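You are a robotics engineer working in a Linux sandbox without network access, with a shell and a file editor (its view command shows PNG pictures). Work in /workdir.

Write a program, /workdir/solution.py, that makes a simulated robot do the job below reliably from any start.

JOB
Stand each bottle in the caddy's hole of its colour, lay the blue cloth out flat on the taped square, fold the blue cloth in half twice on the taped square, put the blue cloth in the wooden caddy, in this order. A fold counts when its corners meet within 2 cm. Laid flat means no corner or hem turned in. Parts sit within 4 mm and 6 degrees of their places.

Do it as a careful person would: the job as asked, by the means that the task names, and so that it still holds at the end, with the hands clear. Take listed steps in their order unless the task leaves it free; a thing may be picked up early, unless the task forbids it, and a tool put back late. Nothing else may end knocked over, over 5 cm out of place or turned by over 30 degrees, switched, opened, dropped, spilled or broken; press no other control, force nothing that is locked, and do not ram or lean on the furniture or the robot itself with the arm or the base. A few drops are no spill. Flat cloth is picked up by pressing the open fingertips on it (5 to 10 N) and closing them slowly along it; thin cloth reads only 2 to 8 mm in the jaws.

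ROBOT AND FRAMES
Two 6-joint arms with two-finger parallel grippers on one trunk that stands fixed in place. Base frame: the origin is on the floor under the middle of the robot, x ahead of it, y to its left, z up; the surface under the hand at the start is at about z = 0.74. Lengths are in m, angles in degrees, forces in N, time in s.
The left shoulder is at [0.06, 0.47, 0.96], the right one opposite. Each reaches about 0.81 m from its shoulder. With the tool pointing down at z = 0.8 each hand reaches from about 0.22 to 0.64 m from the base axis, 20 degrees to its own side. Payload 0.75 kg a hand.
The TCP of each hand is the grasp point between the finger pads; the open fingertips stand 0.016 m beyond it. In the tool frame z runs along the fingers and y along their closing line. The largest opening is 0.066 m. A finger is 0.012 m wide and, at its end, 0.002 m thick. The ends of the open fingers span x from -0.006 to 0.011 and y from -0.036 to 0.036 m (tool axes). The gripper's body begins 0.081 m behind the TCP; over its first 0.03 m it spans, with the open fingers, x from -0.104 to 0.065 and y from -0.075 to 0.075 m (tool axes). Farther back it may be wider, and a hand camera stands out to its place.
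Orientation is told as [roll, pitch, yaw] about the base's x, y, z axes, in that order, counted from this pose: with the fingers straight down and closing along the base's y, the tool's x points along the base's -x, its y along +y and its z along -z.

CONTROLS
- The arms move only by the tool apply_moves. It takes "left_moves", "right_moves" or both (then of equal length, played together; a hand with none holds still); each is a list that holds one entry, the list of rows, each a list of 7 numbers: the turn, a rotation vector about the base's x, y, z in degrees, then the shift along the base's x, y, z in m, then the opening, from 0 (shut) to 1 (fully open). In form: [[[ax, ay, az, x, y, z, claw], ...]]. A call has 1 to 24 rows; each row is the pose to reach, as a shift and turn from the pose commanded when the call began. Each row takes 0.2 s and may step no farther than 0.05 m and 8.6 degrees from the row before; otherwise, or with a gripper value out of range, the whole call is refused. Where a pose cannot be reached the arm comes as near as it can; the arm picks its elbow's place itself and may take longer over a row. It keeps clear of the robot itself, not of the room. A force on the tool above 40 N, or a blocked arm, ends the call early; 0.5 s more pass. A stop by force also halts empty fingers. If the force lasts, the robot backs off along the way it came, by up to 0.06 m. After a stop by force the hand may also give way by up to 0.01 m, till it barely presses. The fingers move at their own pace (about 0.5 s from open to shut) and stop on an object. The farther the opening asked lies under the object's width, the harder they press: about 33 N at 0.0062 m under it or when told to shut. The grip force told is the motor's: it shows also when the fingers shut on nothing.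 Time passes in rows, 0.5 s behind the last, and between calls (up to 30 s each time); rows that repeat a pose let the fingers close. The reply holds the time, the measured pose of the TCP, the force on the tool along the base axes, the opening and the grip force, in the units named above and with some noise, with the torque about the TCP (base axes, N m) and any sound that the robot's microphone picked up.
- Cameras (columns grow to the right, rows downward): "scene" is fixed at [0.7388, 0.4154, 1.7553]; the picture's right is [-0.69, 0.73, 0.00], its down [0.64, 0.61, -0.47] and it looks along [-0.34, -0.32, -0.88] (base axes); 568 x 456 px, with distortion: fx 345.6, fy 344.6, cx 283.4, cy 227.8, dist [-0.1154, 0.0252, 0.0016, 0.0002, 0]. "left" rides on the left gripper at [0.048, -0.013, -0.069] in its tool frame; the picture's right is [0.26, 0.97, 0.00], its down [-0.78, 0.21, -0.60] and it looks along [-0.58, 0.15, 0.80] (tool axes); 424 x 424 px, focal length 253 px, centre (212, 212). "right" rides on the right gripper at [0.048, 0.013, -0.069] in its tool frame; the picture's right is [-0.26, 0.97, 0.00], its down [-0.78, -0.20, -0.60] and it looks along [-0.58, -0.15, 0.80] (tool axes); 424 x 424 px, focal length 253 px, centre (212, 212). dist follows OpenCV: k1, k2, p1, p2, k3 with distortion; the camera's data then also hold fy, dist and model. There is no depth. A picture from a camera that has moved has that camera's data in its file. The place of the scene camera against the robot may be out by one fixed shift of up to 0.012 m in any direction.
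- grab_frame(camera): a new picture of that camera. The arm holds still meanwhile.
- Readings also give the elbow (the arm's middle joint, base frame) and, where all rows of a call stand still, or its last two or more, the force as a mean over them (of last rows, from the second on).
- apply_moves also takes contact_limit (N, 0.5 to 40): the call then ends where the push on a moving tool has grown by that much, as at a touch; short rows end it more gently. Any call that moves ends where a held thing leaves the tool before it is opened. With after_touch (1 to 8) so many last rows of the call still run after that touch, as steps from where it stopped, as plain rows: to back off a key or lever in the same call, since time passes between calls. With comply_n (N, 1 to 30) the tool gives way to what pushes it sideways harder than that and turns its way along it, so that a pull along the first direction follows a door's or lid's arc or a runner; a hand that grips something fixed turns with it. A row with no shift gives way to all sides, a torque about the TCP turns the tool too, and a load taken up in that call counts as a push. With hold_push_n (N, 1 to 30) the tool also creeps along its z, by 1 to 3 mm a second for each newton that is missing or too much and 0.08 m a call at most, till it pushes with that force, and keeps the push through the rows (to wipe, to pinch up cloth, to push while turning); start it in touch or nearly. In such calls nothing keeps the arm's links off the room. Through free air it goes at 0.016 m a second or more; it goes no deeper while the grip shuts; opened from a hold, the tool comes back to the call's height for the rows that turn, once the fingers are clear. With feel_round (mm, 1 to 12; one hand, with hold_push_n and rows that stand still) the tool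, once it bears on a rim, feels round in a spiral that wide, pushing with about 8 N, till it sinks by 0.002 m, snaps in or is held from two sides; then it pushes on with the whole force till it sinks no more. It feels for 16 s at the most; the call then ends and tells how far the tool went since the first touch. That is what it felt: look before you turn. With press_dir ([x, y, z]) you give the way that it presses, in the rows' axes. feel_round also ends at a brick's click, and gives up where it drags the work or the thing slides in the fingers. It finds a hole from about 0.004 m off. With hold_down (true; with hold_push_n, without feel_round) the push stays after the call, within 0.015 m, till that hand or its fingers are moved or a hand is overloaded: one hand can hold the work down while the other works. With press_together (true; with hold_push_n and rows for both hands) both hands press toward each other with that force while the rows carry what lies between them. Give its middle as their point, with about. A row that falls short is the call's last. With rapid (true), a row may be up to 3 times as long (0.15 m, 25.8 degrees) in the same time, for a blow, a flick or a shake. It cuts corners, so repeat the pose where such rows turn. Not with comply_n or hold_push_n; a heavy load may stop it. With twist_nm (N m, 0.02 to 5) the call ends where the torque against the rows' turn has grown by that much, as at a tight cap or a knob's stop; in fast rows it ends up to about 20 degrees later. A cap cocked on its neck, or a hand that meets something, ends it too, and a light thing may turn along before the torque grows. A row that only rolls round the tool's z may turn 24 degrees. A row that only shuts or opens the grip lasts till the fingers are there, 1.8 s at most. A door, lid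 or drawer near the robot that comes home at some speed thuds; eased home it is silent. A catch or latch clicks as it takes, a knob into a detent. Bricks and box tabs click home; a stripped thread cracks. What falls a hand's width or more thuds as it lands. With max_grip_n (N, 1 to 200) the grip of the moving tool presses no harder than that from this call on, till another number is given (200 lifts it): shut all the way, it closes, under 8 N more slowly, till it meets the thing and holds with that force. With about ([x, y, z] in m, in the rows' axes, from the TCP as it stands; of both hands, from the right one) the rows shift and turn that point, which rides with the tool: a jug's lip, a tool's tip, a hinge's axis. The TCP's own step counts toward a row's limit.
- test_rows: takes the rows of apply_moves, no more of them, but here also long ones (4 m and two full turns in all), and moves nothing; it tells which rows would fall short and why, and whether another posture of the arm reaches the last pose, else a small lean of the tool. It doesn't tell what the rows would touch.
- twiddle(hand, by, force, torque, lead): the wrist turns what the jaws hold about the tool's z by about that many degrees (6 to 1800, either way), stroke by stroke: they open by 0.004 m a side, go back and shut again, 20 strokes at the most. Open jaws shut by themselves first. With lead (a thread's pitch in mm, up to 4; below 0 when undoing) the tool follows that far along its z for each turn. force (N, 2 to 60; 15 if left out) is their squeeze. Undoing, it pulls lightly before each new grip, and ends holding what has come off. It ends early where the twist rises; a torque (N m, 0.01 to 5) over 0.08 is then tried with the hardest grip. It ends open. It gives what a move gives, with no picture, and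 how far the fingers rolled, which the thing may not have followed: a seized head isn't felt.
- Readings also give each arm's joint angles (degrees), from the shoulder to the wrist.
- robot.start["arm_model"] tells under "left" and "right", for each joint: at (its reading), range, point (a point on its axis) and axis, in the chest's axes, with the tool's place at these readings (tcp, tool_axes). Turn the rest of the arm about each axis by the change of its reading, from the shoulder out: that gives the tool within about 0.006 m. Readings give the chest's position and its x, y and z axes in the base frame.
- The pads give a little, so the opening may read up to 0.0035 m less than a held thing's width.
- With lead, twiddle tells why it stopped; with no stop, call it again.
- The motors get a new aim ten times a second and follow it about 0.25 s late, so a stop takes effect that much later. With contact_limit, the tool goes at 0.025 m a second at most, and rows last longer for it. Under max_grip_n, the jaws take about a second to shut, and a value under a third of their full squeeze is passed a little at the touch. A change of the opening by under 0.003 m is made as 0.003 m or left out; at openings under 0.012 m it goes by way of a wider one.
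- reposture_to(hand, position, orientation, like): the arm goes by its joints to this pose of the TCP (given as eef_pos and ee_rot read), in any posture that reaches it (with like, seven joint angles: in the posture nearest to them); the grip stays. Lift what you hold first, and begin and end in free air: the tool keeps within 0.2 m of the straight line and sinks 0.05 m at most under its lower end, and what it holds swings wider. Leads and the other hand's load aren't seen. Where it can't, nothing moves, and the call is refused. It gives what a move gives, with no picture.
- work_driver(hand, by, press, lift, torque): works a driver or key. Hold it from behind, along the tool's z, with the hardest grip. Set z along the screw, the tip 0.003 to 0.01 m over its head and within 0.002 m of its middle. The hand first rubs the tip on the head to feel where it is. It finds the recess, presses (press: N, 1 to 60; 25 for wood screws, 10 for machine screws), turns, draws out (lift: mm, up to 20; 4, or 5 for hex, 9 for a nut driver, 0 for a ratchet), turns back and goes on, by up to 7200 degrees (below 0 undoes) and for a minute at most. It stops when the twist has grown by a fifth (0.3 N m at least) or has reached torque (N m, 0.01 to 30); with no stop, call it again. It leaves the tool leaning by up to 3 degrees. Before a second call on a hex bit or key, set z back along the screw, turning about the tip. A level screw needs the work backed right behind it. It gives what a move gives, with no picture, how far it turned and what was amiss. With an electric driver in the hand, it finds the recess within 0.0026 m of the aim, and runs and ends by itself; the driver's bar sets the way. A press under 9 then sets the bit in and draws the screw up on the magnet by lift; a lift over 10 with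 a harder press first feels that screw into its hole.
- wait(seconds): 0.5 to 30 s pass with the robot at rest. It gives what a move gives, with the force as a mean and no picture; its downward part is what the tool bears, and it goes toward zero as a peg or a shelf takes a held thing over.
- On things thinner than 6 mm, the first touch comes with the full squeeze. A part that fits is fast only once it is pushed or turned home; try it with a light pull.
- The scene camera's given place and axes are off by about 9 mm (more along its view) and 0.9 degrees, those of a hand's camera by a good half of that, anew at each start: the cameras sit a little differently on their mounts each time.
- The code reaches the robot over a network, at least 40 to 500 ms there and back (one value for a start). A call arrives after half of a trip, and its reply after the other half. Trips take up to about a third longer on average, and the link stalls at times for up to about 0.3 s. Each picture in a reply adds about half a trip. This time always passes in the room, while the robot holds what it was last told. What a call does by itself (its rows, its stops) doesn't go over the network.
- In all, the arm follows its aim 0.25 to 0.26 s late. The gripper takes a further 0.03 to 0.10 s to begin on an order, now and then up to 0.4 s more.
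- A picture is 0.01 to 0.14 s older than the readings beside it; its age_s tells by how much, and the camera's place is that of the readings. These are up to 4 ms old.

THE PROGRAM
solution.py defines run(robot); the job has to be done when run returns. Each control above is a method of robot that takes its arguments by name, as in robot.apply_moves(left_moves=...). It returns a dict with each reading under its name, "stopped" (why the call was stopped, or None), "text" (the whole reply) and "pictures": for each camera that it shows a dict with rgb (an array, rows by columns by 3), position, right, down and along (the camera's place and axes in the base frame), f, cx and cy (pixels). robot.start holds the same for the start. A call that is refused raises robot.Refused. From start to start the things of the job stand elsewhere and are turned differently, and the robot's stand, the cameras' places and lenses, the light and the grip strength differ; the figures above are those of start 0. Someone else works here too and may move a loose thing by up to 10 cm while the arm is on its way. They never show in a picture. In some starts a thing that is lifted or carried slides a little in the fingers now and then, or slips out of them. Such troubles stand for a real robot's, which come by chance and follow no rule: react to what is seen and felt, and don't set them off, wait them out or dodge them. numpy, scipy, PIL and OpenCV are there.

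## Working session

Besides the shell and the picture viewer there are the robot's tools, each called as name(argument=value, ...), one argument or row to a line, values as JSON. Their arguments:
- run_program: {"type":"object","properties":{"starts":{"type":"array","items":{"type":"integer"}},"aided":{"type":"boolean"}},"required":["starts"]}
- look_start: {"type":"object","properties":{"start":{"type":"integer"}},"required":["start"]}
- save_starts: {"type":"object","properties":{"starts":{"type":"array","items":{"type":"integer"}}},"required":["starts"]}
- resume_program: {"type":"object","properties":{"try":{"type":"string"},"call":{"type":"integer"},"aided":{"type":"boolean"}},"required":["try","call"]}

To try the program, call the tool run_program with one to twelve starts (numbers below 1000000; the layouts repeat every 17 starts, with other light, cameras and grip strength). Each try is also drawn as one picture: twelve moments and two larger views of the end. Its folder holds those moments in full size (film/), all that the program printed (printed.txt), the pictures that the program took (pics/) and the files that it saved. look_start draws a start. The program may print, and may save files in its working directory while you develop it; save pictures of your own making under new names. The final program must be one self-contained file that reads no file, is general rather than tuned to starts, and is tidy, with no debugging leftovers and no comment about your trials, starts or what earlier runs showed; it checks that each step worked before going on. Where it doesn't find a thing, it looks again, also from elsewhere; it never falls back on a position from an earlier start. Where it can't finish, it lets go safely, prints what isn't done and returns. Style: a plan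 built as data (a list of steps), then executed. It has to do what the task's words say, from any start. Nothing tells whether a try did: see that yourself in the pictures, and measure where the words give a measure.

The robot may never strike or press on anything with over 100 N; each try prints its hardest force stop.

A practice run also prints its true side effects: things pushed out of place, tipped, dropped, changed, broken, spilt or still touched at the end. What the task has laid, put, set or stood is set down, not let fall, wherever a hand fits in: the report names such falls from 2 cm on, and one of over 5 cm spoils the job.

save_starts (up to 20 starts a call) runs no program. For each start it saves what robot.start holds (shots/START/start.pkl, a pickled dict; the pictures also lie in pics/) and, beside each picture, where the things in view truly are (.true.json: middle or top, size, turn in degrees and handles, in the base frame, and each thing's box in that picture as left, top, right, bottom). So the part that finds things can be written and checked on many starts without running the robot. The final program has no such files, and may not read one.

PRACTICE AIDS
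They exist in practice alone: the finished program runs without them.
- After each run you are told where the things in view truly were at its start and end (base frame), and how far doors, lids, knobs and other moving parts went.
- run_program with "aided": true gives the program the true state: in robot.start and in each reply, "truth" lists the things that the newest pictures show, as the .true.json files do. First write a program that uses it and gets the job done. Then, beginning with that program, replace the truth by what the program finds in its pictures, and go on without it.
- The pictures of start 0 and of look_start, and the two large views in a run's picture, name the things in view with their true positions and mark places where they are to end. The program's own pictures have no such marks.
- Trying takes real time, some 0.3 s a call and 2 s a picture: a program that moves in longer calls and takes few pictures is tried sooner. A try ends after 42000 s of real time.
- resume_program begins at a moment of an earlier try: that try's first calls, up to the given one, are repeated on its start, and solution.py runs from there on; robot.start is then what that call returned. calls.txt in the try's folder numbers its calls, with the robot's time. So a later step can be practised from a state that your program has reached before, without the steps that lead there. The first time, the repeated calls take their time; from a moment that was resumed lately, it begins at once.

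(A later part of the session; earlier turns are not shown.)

run_program(
  starts=[64,65,66,67,68,69,70,71,72,73,74,75],
  aided=true,
)

```text
start 64: the program ran to its end; ended at 612 s after 360 calls; force stops 0; side effects: none; picture: runs/034_start64/film.png
truly, at the start (base frame, m): white squeeze bottle middle [0.359, -0.512, 0.794], turned 157.0 degrees; violet squeeze bottle middle [0.267, -0.386, 0.794], turned 134.0 degrees; teal squeeze bottle middle [0.286, -0.487, 0.794], turned -68.0 degrees; black squeeze bottle middle [0.267, -0.251, 0.794], turned 152.0 degrees; blue cloth middle [0.598, 0.334, 0.755], its own corners [[0.63, 0.341, 0.741], [0.674, 0.286, 0.743], [0.562, 0.406, 0.765], [0.497, 0.418, 0.741]], 32% lying open; taped square top [0.432, 0.0, 0.74], turned -90.0 degrees; wooden caddy top [0.475, -0.35, 0.745], turned -90.0 degrees; wooden caddy middle [0.447, -0.35, 0.756], turned -90.0 degrees; yellow t-shirt middle [0.367, 0.338, 0.762], its own corners (two of the hem, then the upper outer ends) [[0.344, 0.389, 0.743], [0.373, 0.334, 0.742], [0.305, 0.306, 0.741], [0.482, 0.382, 0.741]], the middle of its top edge [0.402, 0.293, 0.742], 22% lying open
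truly, at the end (base frame, m): white squeeze bottle middle [0.359, -0.512, 0.794], turned 157.0 degrees; violet squeeze bottle middle [0.267, -0.386, 0.794], turned 134.0 degrees; teal squeeze bottle middle [0.286, -0.487, 0.794], turned -68.0 degrees; black squeeze bottle middle [0.267, -0.251, 0.794], turned 152.0 degrees; blue cloth middle [0.363, -0.008, 0.743], its own corners [[0.365, 0.142, 0.742], [0.257, -0.102, 0.754], [0.257, -0.112, 0.744], [0.362, 0.138, 0.741]], 52% lying open; taped square top [0.432, 0.0, 0.74], turned -90.0 degrees; wooden caddy top [0.475, -0.35, 0.745], turned -90.0 degrees; yellow t-shirt middle [0.367, 0.338, 0.762], its own corners (two of the hem, then the upper outer ends) [[0.344, 0.389, 0.743], [0.373, 0.334, 0.742], [0.305, 0.306, 0.741], [0.482, 0.382, 0.741]], the middle of its top edge [0.402, 0.293, 0.742], 22% lying open; wooden caddy middle [0.447, -0.35, 0.756], turned -90.0 degrees
lay the cloth flat on the square: the fingers have not caught the cloth
fold the cloth in half again: the fingers have not caught the cloth

start 65: the program ran to its end; ended at 554 s after 248 calls; force stops 0; side effects: none; picture: runs/034_start65/film.png
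truly, at the start (base frame, m): white squeeze bottle middle [0.285, -0.322, 0.794], turned 165.0 degrees; violet squeeze bottle middle [0.287, -0.261, 0.794], turned -25.0 degrees; teal squeeze bottle middle [0.26, -0.401, 0.794], turned -76.0 degrees; black squeeze bottle middle [0.409, -0.543, 0.794], turned -70.0 degrees; blue cloth middle [0.635, 0.329, 0.752], its own corners [[0.654, 0.33, 0.741], [0.69, 0.265, 0.741], [0.663, 0.387, 0.743], [0.557, 0.447, 0.741]], 32% lying open; taped square top [0.432, 0.0, 0.74], turned -90.0 degrees; wooden caddy top [0.475, -0.35, 0.745], turned -90.0 degrees; wooden caddy middle [0.447, -0.35, 0.756], turned -90.0 degrees; yellow t-shirt middle [0.367, 0.338, 0.762], its own corners (two of the hem, then the upper outer ends) [[0.344, 0.389, 0.743], [0.373, 0.334, 0.742], [0.305, 0.306, 0.741], [0.482, 0.382, 0.741]], the middle of its top edge [0.402, 0.293, 0.742], 22% lying open
truly, at the end (base frame, m): white squeeze bottle middle [0.285, -0.322, 0.794], turned 165.0 degrees; violet squeeze bottle middle [0.287, -0.261, 0.794], turned -25.0 degrees; teal squeeze bottle middle [0.26, -0.401, 0.794], turned -76.0 degrees; black squeeze bottle middle [0.409, -0.543, 0.794], turned -70.0 degrees; blue cloth middle [0.517, -0.087, 0.753], its own corners [[0.552, -0.185, 0.741], [0.586, -0.054, 0.745], [0.392, 0.015, 0.743], [0.489, -0.171, 0.741]], 48% lying open; taped square top [0.432, 0.0, 0.74], turned -90.0 degrees; wooden caddy top [0.475, -0.35, 0.745], turned -90.0 degrees; yellow t-shirt middle [0.367, 0.338, 0.762], its own corners (two of the hem, then the upper outer ends) [[0.344, 0.389, 0.743], [0.373, 0.334, 0.742], [0.305, 0.306, 0.741], [0.482, 0.382, 0.741]], the middle of its top edge [0.402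, 0.293, 0.742], 22% lying open; wooden caddy middle [0.447, -0.35, 0.756], turned -90.0 degrees; canvas post middle [0.342, 0.506, 0.766], turned 180.0 degrees
lay the cloth flat on the square: the fingers have not caught the cloth
lay the cloth flat on the square: the fingers have not caught the cloth
lay the cloth flat on the square: the fingers have not caught the cloth
lay the cloth flat on the square: the fingers have not caught the cloth
lay the cloth flat on the square: the trailing cloth shows no tip to take

start 66: the program ran to its end; ended at 609 s after 419 calls; force stops 0; side effects: none; picture: runs/034_start66/film.png
truly, at the start (base frame, m): white squeeze bottle middle [0.272, -0.4, 0.794], turned -113.0 degrees; violet squeeze bottle middle [0.293, -0.238, 0.794], turned -23.0 degrees; teal squeeze bottle middle [0.356, -0.541, 0.794], turned 86.0 degrees; black squeeze bottle middle [0.291, -0.303, 0.794], turned 178.0 degrees; blue cloth middle [0.6, 0.326, 0.761], its own corners [[0.62, 0.335, 0.741], [0.66, 0.24, 0.766], [0.644, 0.33, 0.785], [0.509, 0.393, 0.741]], 25% lying open; taped square top [0.432, 0.0, 0.74], turned -90.0 degrees; wooden caddy top [0.475, -0.35, 0.745], turned -90.0 degrees; wooden caddy middle [0.447, -0.35, 0.756], turned -90.0 degrees; yellow t-shirt middle [0.367, 0.338, 0.762], its own corners (two of the hem, then the upper outer ends) [[0.344, 0.389, 0.743], [0.373, 0.334, 0.742], [0.305, 0.306, 0.741], [0.482, 0.382, 0.741]], the middle of its top edge [0.402, 0.293, 0.742], 22% lying open
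truly, at the end (base frame, m): white squeeze bottle middle [0.272, -0.4, 0.794], turned -113.0 degrees; violet squeeze bottle middle [0.293, -0.238, 0.794], turned -23.0 degrees; teal squeeze bottle middle [0.356, -0.541, 0.794], turned 86.0 degrees; black squeeze bottle middle [0.291, -0.303, 0.794], turned 178.0 degrees; blue cloth middle [0.469, -0.362, 0.75], its own corners [[0.512, -0.28, 0.752], [0.512, -0.281, 0.749], [0.53, -0.297, 0.746], [0.528, -0.314, 0.753]], 28% lying open; taped square top [0.432, 0.0, 0.74], turned -90.0 degrees; wooden caddy top [0.476, -0.35, 0.745], turned -90.0 degrees; wooden caddy middle [0.447, -0.35, 0.756], turned -90.0 degrees; folded yellow t-shirt middle [0.755, -0.113, 0.771], turned -89.0 degrees; folded yellow t-shirt middle [0.753, -0.11, 0.75], turned -91.0 degrees; canvas post middle [0.342, 0.506, 0.766], turned 180.0 degrees; yellow t-shirt middle [0.367, 0.338, 0.762], its own corners (two of the hem, then the upper outer ends) [[0.344, 0.389, 0.743], [0.373, 0.334, 0.742], [0.305, 0.306, 0.741], [0.482, 0.382, 0.741]], the middle of its top edge [0.402, 0.293, 0.742], 22% lying open; canvas post middle [0.392, 0.506, 0.766], turned 180.0 degrees; steel ball middle [0.342, 0.554, 0.76], turned 180.0 degrees; canvas post middle [0.442, 0.506, 0.766], turned 180.0 degrees; steel ball middle [0.392, 0.554, 0.76], turned -180.0 degrees

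start 67: the program ran to its end; ended at 686 s after 393 calls; force stops 0; side effects: none; picture: runs/034_start67/film.png
truly, at the start (base frame, m): white squeeze bottle middle [0.263, -0.338, 0.794], turned 164.0 degrees; violet squeeze bottle middle [0.272, -0.231, 0.794], turned 156.0 degrees; teal squeeze bottle middle [0.461, -0.556, 0.794], turned -145.0 degrees; black squeeze bottle middle [0.326, -0.573, 0.794], turned -173.0 degrees; blue cloth middle [0.586, 0.317, 0.761], its own corners [[0.619, 0.326, 0.741], [0.665, 0.276, 0.747], [0.589, 0.283, 0.793], [0.481, 0.377, 0.741]], 28% lying open; taped square top [0.432, 0.0, 0.74], turned -90.0 degrees; wooden caddy top [0.475, -0.35, 0.745], turned -90.0 degrees; wooden caddy middle [0.447, -0.35, 0.756], turned -90.0 degrees; yellow t-shirt middle [0.367, 0.338, 0.762], its own corners (two of the hem, then the upper outer ends) [[0.344, 0.389, 0.743], [0.373, 0.334, 0.742], [0.305, 0.306, 0.741], [0.482, 0.382, 0.742]], the middle of its top edge [0.402, 0.293, 0.742], 22% lying open
truly, at the end (base frame, m): white squeeze bottle middle [0.263, -0.338, 0.794], turned 164.0 degrees; violet squeeze bottle middle [0.272, -0.231, 0.794], turned 156.0 degrees; teal squeeze bottle middle [0.461, -0.556, 0.794], turned -145.0 degrees; black squeeze bottle middle [0.326, -0.573, 0.794], turned -173.0 degrees; blue cloth middle [0.488, -0.34, 0.749], its own corners [[0.555, -0.285, 0.749], [0.553, -0.279, 0.748], [0.554, -0.279, 0.747], [0.555, -0.285, 0.746]], 28% lying open; taped square top [0.432, 0.0, 0.74], turned -90.0 degrees; wooden caddy top [0.475, -0.35, 0.745], turned -90.0 degrees; wooden caddy middle [0.447, -0.35, 0.756], turned -90.0 degrees; folded yellow t-shirt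 middle [0.755, -0.113, 0.771], turned -89.0 degrees; folded yellow t-shirt middle [0.753, -0.11, 0.75], turned -91.0 degrees; canvas post middle [0.342, 0.506, 0.766], turned 180.0 degrees; canvas post middle [0.392, 0.506, 0.766], turned 180.0 degrees; yellow t-shirt middle [0.367, 0.338, 0.762], its own corners (two of the hem, then the upper outer ends) [[0.344, 0.389, 0.743], [0.373, 0.334, 0.742], [0.305, 0.306, 0.741], [0.482, 0.382, 0.741]], the middle of its top edge [0.402, 0.293, 0.742], 22% lying open; steel ball middle [0.342, 0.554, 0.76], turned 180.0 degrees; canvas post middle [0.442, 0.506, 0.766], turned 180.0 degrees; steel ball middle [0.392, 0.554, 0.76], turned 180.0 degrees
lay the cloth flat on the square: the fingers have not caught the cloth
lay the cloth flat on the square: the fingers have not caught the cloth

start 68: the program ran to its end; ended at 632 s after 386 calls; force stops 0; side effects: none; picture: runs/034_start68/film.png
truly, at the start (base frame, m): white squeeze bottle middle [0.373, -0.534, 0.794], turned 179.0 degrees; violet squeeze bottle middle [0.285, -0.23, 0.794], turned 158.0 degrees; teal squeeze bottle middle [0.278, -0.46, 0.794], turned 123.0 degrees; black squeeze bottle middle [0.276, -0.34, 0.794], turned 120.0 degrees; blue cloth middle [0.598, 0.306, 0.754], its own corners [[0.627, 0.316, 0.741], [0.674, 0.26, 0.743], [0.549, 0.376, 0.774], [0.543, 0.421, 0.741]], 31% lying open; taped square top [0.432, 0.0, 0.74], turned -90.0 degrees; wooden caddy top [0.475, -0.35, 0.745], turned -90.0 degrees; wooden caddy middle [0.447, -0.35, 0.756], turned -90.0 degrees; yellow t-shirt middle [0.367, 0.338, 0.762], its own corners (two of the hem, then the upper outer ends) [[0.344, 0.389, 0.743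], [0.373, 0.334, 0.742], [0.305, 0.306, 0.741], [0.482, 0.382, 0.741]], the middle of its top edge [0.402, 0.293, 0.742], 22% lying open
truly, at the end (base frame, m): white squeeze bottle middle [0.373, -0.534, 0.794], turned 179.0 degrees; violet squeeze bottle middle [0.285, -0.23, 0.794], turned 158.0 degrees; teal squeeze bottle middle [0.278, -0.46, 0.794], turned 123.0 degrees; black squeeze bottle middle [0.276, -0.34, 0.794], turned 120.0 degrees; blue cloth middle [0.351, 0.014, 0.743], its own corners [[0.233, -0.072, 0.743], [0.369, 0.149, 0.744], [0.373, 0.161, 0.741], [0.231, -0.074, 0.741]], 51% lying open; taped square top [0.432, 0.0, 0.74], turned -90.0 degrees; wooden caddy top [0.475, -0.35, 0.745], turned -90.0 degrees; yellow t-shirt middle [0.367, 0.338, 0.762], its own corners (two of the hem, then the upper outer ends) [[0.344, 0.389, 0.743], [0.373, 0.334, 0.742], [0.305, 0.306, 0.741], [0.482, 0.382, 0.741]], the middle of its top edge [0.402, 0.293, 0.742], 22% lying open; wooden caddy middle [0.447, -0.35, 0.756], turned -90.0 degrees
fold the cloth in half again: the fingers have not caught the cloth

start 69: the program ran to its end; ended at 557 s after 280 calls; force stops 5, the hardest at 40 N; side effects: none; picture: runs/034_start69/film.png
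truly, at the start (base frame, m): white squeeze bottle middle [0.284, -0.398, 0.794], turned 175.0 degrees; violet squeeze bottle middle [0.278, -0.226, 0.794], turned -119.0 degrees; teal squeeze bottle middle [0.374, -0.544, 0.794], turned -143.0 degrees; black squeeze bottle middle [0.291, -0.319, 0.794], turned 98.0 degrees; blue cloth middle [0.594, 0.363, 0.754], its own corners [[0.625, 0.37, 0.741], [0.676, 0.319, 0.746], [0.557, 0.425, 0.743], [0.476, 0.422, 0.747]], 30% lying open; taped square top [0.432, 0.0, 0.74], turned -90.0 degrees; wooden caddy top [0.475, -0.35, 0.745], turned -90.0 degrees; wooden caddy middle [0.447, -0.35, 0.756], turned -90.0 degrees; yellow t-shirt middle [0.367, 0.338, 0.762], its own corners (two of the hem, then the upper outer ends) [[0.344, 0.389, 0.743], [0.373, 0.334, 0.742], [0.305, 0.306, 0.741], [0.482, 0.382, 0.741]], the middle of its top edge [0.402, 0.293, 0.742], 22% lying open
truly, at the end (base frame, m): white squeeze bottle middle [0.284, -0.398, 0.794], turned 175.0 degrees; violet squeeze bottle middle [0.278, -0.226, 0.794], turned -119.0 degrees; teal squeeze bottle middle [0.374, -0.544, 0.794], turned -143.0 degrees; black squeeze bottle middle [0.291, -0.319, 0.794], turned 98.0 degrees; blue cloth middle [0.419, 0.039, 0.747], its own corners [[0.551, 0.128, 0.752], [0.457, -0.069, 0.746], [0.329, 0.044, 0.741], [0.338, 0.028, 0.749]], 42% lying open; taped square top [0.432, 0.0, 0.74], turned -90.0 degrees; wooden caddy top [0.475, -0.35, 0.745], turned -90.0 degrees; yellow t-shirt middle [0.367, 0.338, 0.762], its own corners (two of the hem, then the upper outer ends) [[0.344, 0.389, 0.743], [0.373, 0.334, 0.742], [0.305, 0.306, 0.741], [0.482, 0.382, 0.742]], the middle of its top edge [0.402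, 0.293, 0.742], 22% lying open; wooden caddy middle [0.447, -0.35, 0.756], turned -90.0 degrees
lay the cloth flat on the square: the trailing cloth shows no tip to take
lay the cloth flat on the square: the trailing cloth shows no tip to take
lay the cloth flat on the square: the cloth's edge is not where it was
lay the cloth flat on the square: the cloth's edge is not where it was
lay the cloth flat on the square: the cloth's edge is not where it was
lay the cloth flat on the square: the cloth's edge is not where it was
lay the cloth flat on the square: the trailing cloth shows no tip to take
lay the cloth flat on the square: the fingers have not caught the cloth
lay the cloth flat on the square: a pose is out of reach
lay the cloth flat on the square: stopped in row 4 (left hand): the force on the tool passed its limit at 40 N (the readings are from after the stop) (hand on the other arm); the commanded pose is now the measured one
lay the cloth flat on the square: stopped in row 3 (left hand): the force on the tool passed its limit at 40 N (the readings are from after the stop); the commanded pose is now the measured one

start 70: the program ran to its end; ended at 595 s after 395 calls; force stops 0; side effects: none; picture: runs/034_start70/film.png
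truly, at the start (base frame, m): white squeeze bottle middle [0.273, -0.344, 0.794], turned -15.0 degrees; violet squeeze bottle middle [0.272, -0.252, 0.794], turned -152.0 degrees; teal squeeze bottle middle [0.26, -0.41, 0.794], turned 95.0 degrees; black squeeze bottle middle [0.329, -0.507, 0.794], turned 132.0 degrees; blue cloth middle [0.6, 0.335, 0.754], its own corners [[0.644, 0.372, 0.741], [0.694, 0.321, 0.748], [0.484, 0.256, 0.741], [0.487, 0.41, 0.743]], 42% lying open; taped square top [0.432, 0.0, 0.74], turned -90.0 degrees; wooden caddy top [0.475, -0.35, 0.745], turned -90.0 degrees; wooden caddy middle [0.447, -0.35, 0.756], turned -90.0 degrees; yellow t-shirt middle [0.367, 0.338, 0.762], its own corners (two of the hem, then the upper outer ends) [[0.344, 0.389, 0.743], [0.373, 0.334, 0.742], [0.305, 0.306, 0.741], [0.482, 0.382, 0.741]], the middle of its top edge [0.402, 0.293, 0.742], 22% lying open
truly, at the end (base frame, m): white squeeze bottle middle [0.273, -0.344, 0.794], turned -15.0 degrees; violet squeeze bottle middle [0.272, -0.252, 0.794], turned -152.0 degrees; teal squeeze bottle middle [0.26, -0.41, 0.794], turned 95.0 degrees; black squeeze bottle middle [0.329, -0.507, 0.794], turned 132.0 degrees; blue cloth middle [0.357, 0.026, 0.743], its own corners [[0.245, -0.069, 0.741], [0.361, 0.172, 0.741], [0.353, 0.168, 0.742], [0.252, -0.066, 0.743]], 51% lying open; taped square top [0.432, 0.0, 0.74], turned -90.0 degrees; wooden caddy top [0.475, -0.35, 0.745], turned -90.0 degrees; yellow t-shirt middle [0.367, 0.338, 0.762], its own corners (two of the hem, then the upper outer ends) [[0.344, 0.389, 0.743], [0.373, 0.334, 0.742], [0.305, 0.306, 0.741], [0.482, 0.382, 0.741]], the middle of its top edge [0.402, 0.293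, 0.742], 22% lying open; wooden caddy middle [0.447, -0.35, 0.756], turned -90.0 degrees
lay the cloth flat on the square: the trailing cloth shows no tip to take
lay the cloth flat on the square: the trailing cloth shows no tip to take
lay the cloth flat on the square: the trailing cloth shows no tip to take
lay the cloth flat on the square: the fingers have not caught the cloth
lay the cloth flat on the square: the fingers have not caught the cloth
fold the cloth in half again: the fingers have not caught the cloth

start 71: the program ran to its end; ended at 496 s after 277 calls; force stops 0; side effects: none; picture: runs/034_start71/film.png
truly, at the start (base frame, m): white squeeze bottle middle [0.279, -0.382, 0.794], turned 180.0 degrees; violet squeeze bottle middle [0.289, -0.243, 0.794], turned 179.0 degrees; teal squeeze bottle middle [0.269, -0.492, 0.794], turned 163.0 degrees; black squeeze bottle middle [0.28, -0.326, 0.794], turned 83.0 degrees; blue cloth middle [0.623, 0.333, 0.756], its own corners [[0.648, 0.353, 0.741], [0.702, 0.299, 0.742], [0.635, 0.267, 0.743], [0.523, 0.42, 0.741]], 35% lying open; taped square top [0.432, 0.0, 0.74], turned -90.0 degrees; wooden caddy top [0.475, -0.35, 0.745], turned -90.0 degrees; wooden caddy middle [0.447, -0.35, 0.756], turned -90.0 degrees; yellow t-shirt middle [0.367, 0.338, 0.762], its own corners (two of the hem, then the upper outer ends) [[0.344, 0.389, 0.743], [0.373, 0.334, 0.742], [0.305, 0.306, 0.741], [0.482, 0.382, 0.741]], the middle of its top edge [0.402, 0.293, 0.742], 22% lying open
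truly, at the end (base frame, m): white squeeze bottle middle [0.279, -0.382, 0.794], turned 180.0 degrees; violet squeeze bottle middle [0.289, -0.243, 0.794], turned 179.0 degrees; teal squeeze bottle middle [0.269, -0.492, 0.794], turned 163.0 degrees; black squeeze bottle middle [0.28, -0.326, 0.794], turned 83.0 degrees; blue cloth middle [0.367, -0.025, 0.746], its own corners [[0.26, -0.056, 0.742], [0.31, 0.043, 0.751], [0.337, 0.082, 0.741], [0.272, -0.072, 0.745]], 37% lying open; taped square top [0.432, 0.0, 0.74], turned -90.0 degrees; wooden caddy top [0.475, -0.35, 0.745], turned -90.0 degrees; yellow t-shirt middle [0.367, 0.338, 0.762], its own corners (two of the hem, then the upper outer ends) [[0.344, 0.389, 0.743], [0.373, 0.334, 0.742], [0.305, 0.306, 0.741], [0.482, 0.382, 0.741]], the middle of its top edge [0.402, 0.293, 0.742], 22% lying open; wooden caddy middle [0.447, -0.35, 0.756], turned -90.0 degrees

start 72: the program ran to its end; ended at 497 s after 244 calls; force stops 0; side effects: none; picture: runs/034_start72/film.png
truly, at the start (base frame, m): white squeeze bottle middle [0.262, -0.423, 0.794], turned -178.0 degrees; violet squeeze bottle middle [0.267, -0.244, 0.794], turned -176.0 degrees; teal squeeze bottle middle [0.321, -0.581, 0.794], turned -15.0 degrees; black squeeze bottle middle [0.277, -0.345, 0.794], turned -172.0 degrees; blue cloth middle [0.567, 0.361, 0.757], its own corners [[0.593, 0.371, 0.741], [0.634, 0.263, 0.763], [0.587, 0.404, 0.767], [0.513, 0.47, 0.742]], 31% lying open; taped square top [0.432, 0.0, 0.74], turned -90.0 degrees; wooden caddy top [0.475, -0.35, 0.745], turned -90.0 degrees; wooden caddy middle [0.447, -0.35, 0.756], turned -90.0 degrees; yellow t-shirt middle [0.367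, 0.338, 0.762], its own corners (two of the hem, then the upper outer ends) [[0.344, 0.389, 0.743], [0.373, 0.334, 0.742], [0.305, 0.306, 0.741], [0.482, 0.382, 0.741]], the middle of its top edge [0.402, 0.293, 0.742], 22% lying open
truly, at the end (base frame, m): white squeeze bottle middle [0.262, -0.423, 0.794], turned -178.0 degrees; violet squeeze bottle middle [0.267, -0.244, 0.794], turned -176.0 degrees; teal squeeze bottle middle [0.321, -0.581, 0.794], turned -15.0 degrees; black squeeze bottle middle [0.277, -0.345, 0.794], turned -172.0 degrees; blue cloth middle [0.513, 0.034, 0.748], its own corners [[0.4, 0.026, 0.741], [0.558, -0.113, 0.756], [0.409, -0.015, 0.757], [0.529, 0.21, 0.764]], 46% lying open; taped square top [0.432, 0.0, 0.74], turned -90.0 degrees; wooden caddy top [0.475, -0.35, 0.745], turned -90.0 degrees; yellow t-shirt middle [0.367, 0.338, 0.762], its own corners (two of the hem, then the upper outer ends) [[0.344, 0.389, 0.743], [0.373, 0.334, 0.742], [0.305, 0.306, 0.741], [0.482, 0.382, 0.741]], the middle of its top edge [0.402, 0.293, 0.742], 22% lying open; wooden caddy middle [0.447, -0.35, 0.756], turned -90.0 degrees; canvas post middle [0.342, 0.506, 0.766], turned 180.0 degrees
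lay the cloth flat on the square: the fingers have not caught the cloth

start 73: the program ran to its end; ended at 507 s after 277 calls; force stops 0; side effects: none; picture: runs/034_start73/film.png
truly, at the start (base frame, m): white squeeze bottle middle [0.276, -0.516, 0.794], turned -152.0 degrees; violet squeeze bottle middle [0.338, -0.51, 0.794], turned -76.0 degrees; teal squeeze bottle middle [0.28, -0.378, 0.794], turned -115.0 degrees; black squeeze bottle middle [0.271, -0.316, 0.794], turned 177.0 degrees; blue cloth middle [0.595, 0.331, 0.756], its own corners [[0.639, 0.333, 0.741], [0.644, 0.199, 0.741], [0.507, 0.393, 0.776], [0.527, 0.427, 0.741]], 39% lying open; taped square top [0.432, 0.0, 0.74], turned -90.0 degrees; wooden caddy top [0.475, -0.35, 0.745], turned -90.0 degrees; wooden caddy middle [0.447, -0.35, 0.756], turned -90.0 degrees; yellow t-shirt middle [0.367, 0.338, 0.762], its own corners (two of the hem, then the upper outer ends) [[0.344, 0.389, 0.743], [0.373, 0.334, 0.742], [0.305, 0.306, 0.741], [0.482, 0.382, 0.741]], the middle of its top edge [0.402, 0.293, 0.742], 22% lying open
truly, at the end (base frame, m): white squeeze bottle middle [0.276, -0.516, 0.794], turned -152.0 degrees; violet squeeze bottle middle [0.338, -0.51, 0.794], turned -76.0 degrees; teal squeeze bottle middle [0.28, -0.378, 0.794], turned -115.0 degrees; black squeeze bottle middle [0.271, -0.316, 0.794], turned 177.0 degrees; blue cloth middle [0.522, 0.034, 0.748], its own corners [[0.526, -0.111, 0.741], [0.426, 0.024, 0.746], [0.519, 0.208, 0.76], [0.427, 0.005, 0.76]], 37% lying open; taped square top [0.432, 0.0, 0.74], turned -90.0 degrees; wooden caddy top [0.475, -0.35, 0.745], turned -90.0 degrees; yellow t-shirt middle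 [0.367, 0.338, 0.762], its own corners (two of the hem, then the upper outer ends) [[0.344, 0.389, 0.743], [0.373, 0.334, 0.742], [0.305, 0.306, 0.741], [0.482, 0.382, 0.741]], the middle of its top edge [0.402, 0.293, 0.742], 22% lying open; wooden caddy middle [0.447, -0.35, 0.756], turned -90.0 degrees
lay the cloth flat on the square: the cloth is not in the fingers
lay the cloth flat on the square: the trailing cloth shows no tip to take
lay the cloth flat on the square: the trailing cloth shows no tip to take
lay the cloth flat on the square: the trailing cloth shows no tip to take
lay the cloth flat on the square: the trailing cloth shows no tip to take

start 74: the program ran to its end; ended at 606 s after 406 calls; force stops 0; side effects: none; picture: runs/034_start74/film.png
truly, at the start (base frame, m): white squeeze bottle middle [0.298, -0.535, 0.794], turned 150.0 degrees; violet squeeze bottle middle [0.272, -0.218, 0.794], turned -29.0 degrees; teal squeeze bottle middle [0.29, -0.399, 0.794], turned -151.0 degrees; black squeeze bottle middle [0.271, -0.299, 0.794], turned -49.0 degrees; blue cloth middle [0.616, 0.323, 0.758], its own corners [[0.647, 0.342, 0.741], [0.705, 0.318, 0.743], [0.512, 0.32, 0.764], [0.514, 0.376, 0.741]], 28% lying open; taped square top [0.432, 0.0, 0.74], turned -90.0 degrees; wooden caddy top [0.475, -0.35, 0.745], turned -90.0 degrees; yellow t-shirt middle [0.367, 0.338, 0.762], its own corners (two of the hem, then the upper outer ends) [[0.344, 0.389, 0.743], [0.373, 0.334, 0.742], [0.305, 0.306, 0.741], [0.482, 0.382, 0.741]], the middle of its top edge [0.402, 0.293, 0.742], 22% lying open; wooden caddy middle [0.447, -0.35, 0.756], turned -90.0 degrees
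truly, at the end (base frame, m): white squeeze bottle middle [0.298, -0.535, 0.794], turned 150.0 degrees; violet squeeze bottle middle [0.272, -0.218, 0.794], turned -29.0 degrees; teal squeeze bottle middle [0.29, -0.399, 0.794], turned -151.0 degrees; black squeeze bottle middle [0.271, -0.299, 0.794], turned -49.0 degrees; blue cloth middle [0.35, 0.013, 0.743], its own corners [[0.226, -0.07, 0.741], [0.376, 0.159, 0.744], [0.377, 0.159, 0.749], [0.233, -0.064, 0.743]], 52% lying open; taped square top [0.432, 0.0, 0.74], turned -90.0 degrees; wooden caddy top [0.475, -0.35, 0.745], turned -90.0 degrees; yellow t-shirt middle [0.367, 0.338, 0.762], its own corners (two of the hem, then the upper outer ends) [[0.344, 0.389, 0.743], [0.373, 0.334, 0.742], [0.305, 0.306, 0.741], [0.482, 0.382, 0.741]], the middle of its top edge [0.402, 0.293, 0.742], 22% lying open; wooden caddy middle [0.447, -0.35, 0.756], turned -90.0 degrees
lay the cloth flat on the square: the trailing cloth shows no tip to take
fold the cloth in half again: the fingers have not caught the cloth

start 75: the program ran to its end; ended at 486 s after 241 calls; force stops 0; side effects: none; picture: runs/034_start75/film.png
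truly, at the start (base frame, m): white squeeze bottle middle [0.281, -0.391, 0.794], turned -109.0 degrees; violet squeeze bottle middle [0.271, -0.212, 0.794], turned -37.0 degrees; teal squeeze bottle middle [0.373, -0.566, 0.794], turned 80.0 degrees; black squeeze bottle middle [0.283, -0.311, 0.794], turned 166.0 degrees; blue cloth middle [0.623, 0.342, 0.758], its own corners [[0.656, 0.337, 0.741], [0.698, 0.291, 0.743], [0.625, 0.294, 0.758], [0.539, 0.437, 0.741]], 28% lying open; taped square top [0.432, 0.0, 0.74], turned -90.0 degrees; wooden caddy top [0.475, -0.35, 0.745], turned -90.0 degrees; wooden caddy middle [0.447, -0.35, 0.756], turned -90.0 degrees; yellow t-shirt middle [0.367, 0.338, 0.762], its own corners (two of the hem, then the upper outer ends) [[0.344, 0.389, 0.743], [0.373, 0.334, 0.742], [0.305, 0.306, 0.741], [0.482, 0.382, 0.741]], the middle of its top edge [0.402, 0.293, 0.742], 22% lying open
truly, at the end (base frame, m): white squeeze bottle middle [0.281, -0.391, 0.794], turned -109.0 degrees; violet squeeze bottle middle [0.271, -0.212, 0.794], turned -37.0 degrees; teal squeeze bottle middle [0.373, -0.566, 0.794], turned 80.0 degrees; black squeeze bottle middle [0.283, -0.311, 0.794], turned 166.0 degrees; blue cloth middle [0.442, 0.057, 0.753], its own corners [[0.549, 0.087, 0.749], [0.39, 0.09, 0.741], [0.542, 0.092, 0.776], [0.395, -0.066, 0.744]], 29% lying open; taped square top [0.432, 0.0, 0.74], turned -90.0 degrees; wooden caddy top [0.476, -0.35, 0.745], turned -90.0 degrees; yellow t-shirt middle [0.367, 0.338, 0.762], its own corners (two of the hem, then the upper outer ends) [[0.344, 0.389, 0.743], [0.373, 0.334, 0.742], [0.305, 0.306, 0.741], [0.482, 0.382, 0.741]], the middle of its top edge [0.402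, 0.292, 0.742], 22% lying open; wooden caddy middle [0.447, -0.35, 0.756], turned -90.0 degrees
lay the cloth flat on the square: the trailing cloth shows no tip to take
```

```bash
cd /workdir/dev; python3 t50.py 034 | cut -c1-130; wc -l ../runs/034*/probes.jsonl
```

```text
== 034_start64 []
   [21  -> 0.32
   [42 F l3.8 -> 0.25
   [59 O r0.0 !miss -> 0.26
   [95 O r2.4 T0.277 l2.2 -> 0.55
   [134 O r2.6 T0.317 l2.4 -> 0.43
   [174 O r1.7 T0.279 l2.4 -> 0.47
   [197 S35 b28 s-1 l4.6 r1.9 -> 0.54
   [215 S35 b28 s-1 l2.2 r2.4 -> 0.99 [[256,274],7,[7,11,13,4]] z [14  1 22  1]
   [233 F1 l2.4 r2.6 -> 0.52 [[129,276],-20,[7,4,5,5]] [ 3 10]
   [335  -> 0.51
   [360 F2 7.0 l11.0 r3.6 !miss -> 0.52 [[128,274],-24,[8,9,4,3]] [267 276   5  14 262 271]
== 034_start65 []
   [21  -> 0.32
   [40 F l4.9 -> 0.32
   [53 O l0.0 !miss -> 0.33
   [66 O l0.0 !miss -> 0.34
   [79 O l0.0 !miss -> 0.34
   [92 O r0.0 !miss -> 0.34
   [133 O r2.3 T0.268 l2.3 -> 0.5
   [171 O r2.7 T0.311 l2.7 -> 0.57
   [192 O r2.3 !ing cloth shows no tip to take -> 0.28
   [248 O r1.9 T0.224 l2.3 T0.253 r4.9 -> 0.48
== 034_start66 []
   [21  -> 0.25
   [41 F l4.4 -> 0.24
   [74 O l1.8 T0.286 r2.8 -> 0.57
   [98 S35 b28 s-1 l2.4 r1.8 -> 1.0 [[256,276],-3,[5,4,8,10]] z [ 1  6 17 13]
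   [115 F1 l2.6 r2.6 -> 0.53 [[129,277],-22,[8,8,4,5]] [ 3 19]
   [360  -> 0.51
   [386 F2 7.0 l4.2 r4.2 -> 0.27 [[152,128],-1,[17,8,10,14]] [ 7 27 22 30 26  9]
   STOW r5.0 -> END [ 3 25 38 24 37 18]
== 034_start67 []
   [21  -> 0.28
   [39 F l3.8 -> 0.26
   [77 O l2.3 T0.328 r2.7 -> 0.46
   [91 O r0.0 !miss -> 0.52
   [106 O r0.0 !miss -> 0.52
   [145 O r1.9 T0.294 l3.0 -> 0.35
   [182 O l2.3 T0.279 r2.3 -> 0.58
   [201 S35 b28 s-1 l2.3 r2.3 -> 1.0 [[280,255],7,[5,10,5,7]] z [1 8 5 9]
   [218 F1 l2.7 r2.7 -> 0.52 [[138,257],-23,[8,5,3,4]] [ 2 12]
   [330  -> 0.52
   [357 F2 13.0 l4.6 r4.2 -> 0.28 [[135,142],1,[8,8,10,9]] [ 5  6 18  2 23 23]
   STOW r8.7 -> END [6 6 3 1 7 6]
== 034_start68 []
   [21  -> 0.31
   [44 F l9.2 -> 0.27
   [86 O l2.6 T0.287 r2.0 -> 0.41
   [125 O r2.0 T0.275 l2.0 -> 0.57
   [149 S35 b28 s-1 l2.0 r1.7 -> 0.99 [[255,278],-4,[9,5,23,4]] z [ 1  1 13  1]
   [169 S35 b28 s-1 l2.0 r2.0 -> 0.87 [[220,281],0,[5,20,5,16]] z [ 1 19 21 10]
   [192 S35 b28 s1 l2.3 r2.6 -> 0.83
   [213 S35 b28 s-1 l2.3 r1.7 -> 1.0 [[255,276],-2,[7,5,17,5]] z [ 1  4 17  2]
   [234 S35 b28 s-1 l2.0 r2.3 -> 0.99 [[255,276],0,[5,13,4,14]] z [ 1 18  5  1]
   [250 F1 l2.6 r2.6 -> 0.52 [[129,278],-21,[9,8,5,7]] [ 7 14]
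   [364  -> 0.51
   [386 F2 13.0 l2.6 r2.6 !miss -> 0.51 [[130,272],-32,[7,5,4,6]] [259 272   3  13 262 275]
== 034_start69 []
   [21  -> 0.3
   [43 F l2.6 -> 0.27
   [66 O l5.8 !ing cloth shows no tip to take -> 0.29
   [87 O l2.9 !ing cloth shows no tip to take -> 0.28
   [123 O l2.6 T0.279 r2.6 -> 0.43
   [160 O r1.9 T0.276 l2.6 -> 0.47
   [166 S35 b28 s-1 !oth's edge is not where it was -> 0.47
   [172 S35 b28 s-1 !oth's edge is not where it was -> 0.47
   [178 S35 b28 s-1 !oth's edge is not where it was -> 0.47
   [184 S35 b28 s-1 !oth's edge is not where it was -> 0.47
   [224 O l2.6 T0.228 r4.5 !ing cloth shows no tip to take -> 0.24
   [280 O r3.2 T0.223 l1.9 T0.259 r0.0 !miss ! square a pose is out of reach !d pose is now the measured one !d pose is now the me
== 034_start70 []
   [21  -> 0.42
   [43 F l8.2 -> 0.28
   [65 O l4.3 !ing cloth shows no tip to take -> 0.31
   [86 O l3.8 !ing cloth shows no tip to take -> 0.25
   [108 O l2.6 !ing cloth shows no tip to take -> 0.24
   [123 O l0.0 !miss -> 0.25
   [158 O l1.9 T0.248 r3.1 -> 0.53
   [174 S35 b28 s-1 l0.0 r2.4 !miss -> 0.56
   [195 S35 b28 s-1 l3.1 r1.9 -> 0.99 [[257,274],-6,[10,5,16,5]] z [ 1  4 20  1]
   [216 S35 b28 s1 l1.9 r3.8 -> 0.99 [[257,273],3,[13,4,7,5]] z [ 1  3 12  1]
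   [235 F1 l2.4 r2.4 -> 0.52 [[128,276],-20,[8,5,3,5]] [2 6]
   [372  -> 0.51
   [395 F2 13.0 l2.9 r3.1 !miss -> 0.51 [[131,274],-24,[7,6,6,10]] [267 260   8   9 262 255]
== 034_start71 []
   [21  -> 0.35
   [39 F l3.6 -> 0.29
   [74 O r2.3 T0.279 l2.5 -> 0.55
   [114 O r2.5 T0.3 l2.5 -> 0.56
   [136 S35 b28 s-1 l3.6 r2.3 -> 1.0 [[276,255],5,[3,6,9,6]] z [ 1 13  3  1]
   [154 F1 l2.5 r2.5 -> 0.52 [[138,257],-23,[5,4,4,8]] [2 4]
   [249  -> 0.52
   [277 F2 13.0 l3.4 r9.7 -> 0.37 [[164,206],-27,[20,59,47,28]] [111 158  20  48 121 167]
== 034_start72 []
   [21  -> 0.31
   [40 F l4.9 -> 0.31
   [79 O r2.3 T0.309 l2.3 -> 0.46
   [117 O r8.0 T0.249 l2.7 -> 0.54
   [158 O r2.7 T0.285 l1.9 -> 0.61
   [194 O r3.4 T0.291 l3.0 -> 0.44
   [207 O r0.0 !miss -> 0.45
   [244 O l2.3 T0.277 r2.3 -> 0.46
== 034_start73 []
   [21  -> 0.39
   [40 F l6.0 -> 0.27
   [57 O l0.8 !he cloth is not in the fingers -> 0.28
   [77 O l2.2 !ing cloth shows no tip to take -> 0.31
   [116 O r2.5 T0.303 l1.8 -> 0.46
   [138 F l2.9 -> 0.25
   [159 O l4.8 !ing cloth shows no tip to take -> 0.32
   [180 O r3.6 !ing cloth shows no tip to take -> 0.33
   [218 O l2.7 T0.311 r2.4 -> 0.42
   [237 O l2.2 !ing cloth shows no tip to take -> 0.31
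   [277 O r2.8 T0.278 l2.7 -> 0.37
== 034_start74 []
   [21  -> 0.28
   [44 F l6.3 -> 0.23
   [65 O l2.4 !ing cloth shows no tip to take -> 0.39
   [102 O l2.7 T0.243 r2.1 -> 0.55
   [139 O l2.4 T0.262 r2.1 -> 0.49
   [161 S35 b28 s-1 l4.8 r2.1 -> 0.65
   [186 S35 b28 s-1 l2.4 r1.8 -> 0.62
   [208 S35 b28 s-1 l2.1 r2.1 -> 0.99 [[257,274],-2,[8,20,8,4]] z [ 1 22  1  1]
   [230 S35 b28 s-1 l2.1 r1.2 -> 0.98 [[253,276],-3,[9,6,13,5]] z [1 1 1 5]
   [247 F1 l2.7 r2.4 -> 0.53 [[127,281],-21,[7,4,9,13]] [14 23]
   [384  -> 0.51
   [406 F2 7.0 l10.2 r3.9 !miss -> 0.52 [[129,273],-33,[6,5,5,6]] [274 274   9   5 265 266]
== 034_start75 []
   [21  -> 0.28
   [41 F l4.6 -> 0.31
   [83 O l2.6 T0.243 r2.4 -> 0.41
   [120 O r2.2 T0.28 l3.6 -> 0.4
   [161 O r2.6 T0.301 l2.6 -> 0.41
   [200 O l2.2 T0.293 r2.6 -> 0.4
   [218 F l4.4 -> 0.26
   [241 O l4.0 !ing cloth shows no tip to take -> 0.29
    12 ../runs/034_start64/probes.jsonl
     0 ../runs/034_start65/probes.jsonl
    30 ../runs/034_start66/probes.jsonl
    12 ../runs/034_start67/probes.jsonl
    11 ../runs/034_start68/probes.jsonl
     0 ../runs/034_start69/probes.jsonl
    15 ../runs/034_start70/probes.jsonl
    11 ../runs/034_start71/probes.jsonl
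     0 ../runs/034_start72/probes.jsonl
     0 ../runs/034_start73/probes.jsonl
    16 ../runs/034_start74/probes.jsonl
     0 ../runs/034_start75/probes.jsonl
   107 total
```

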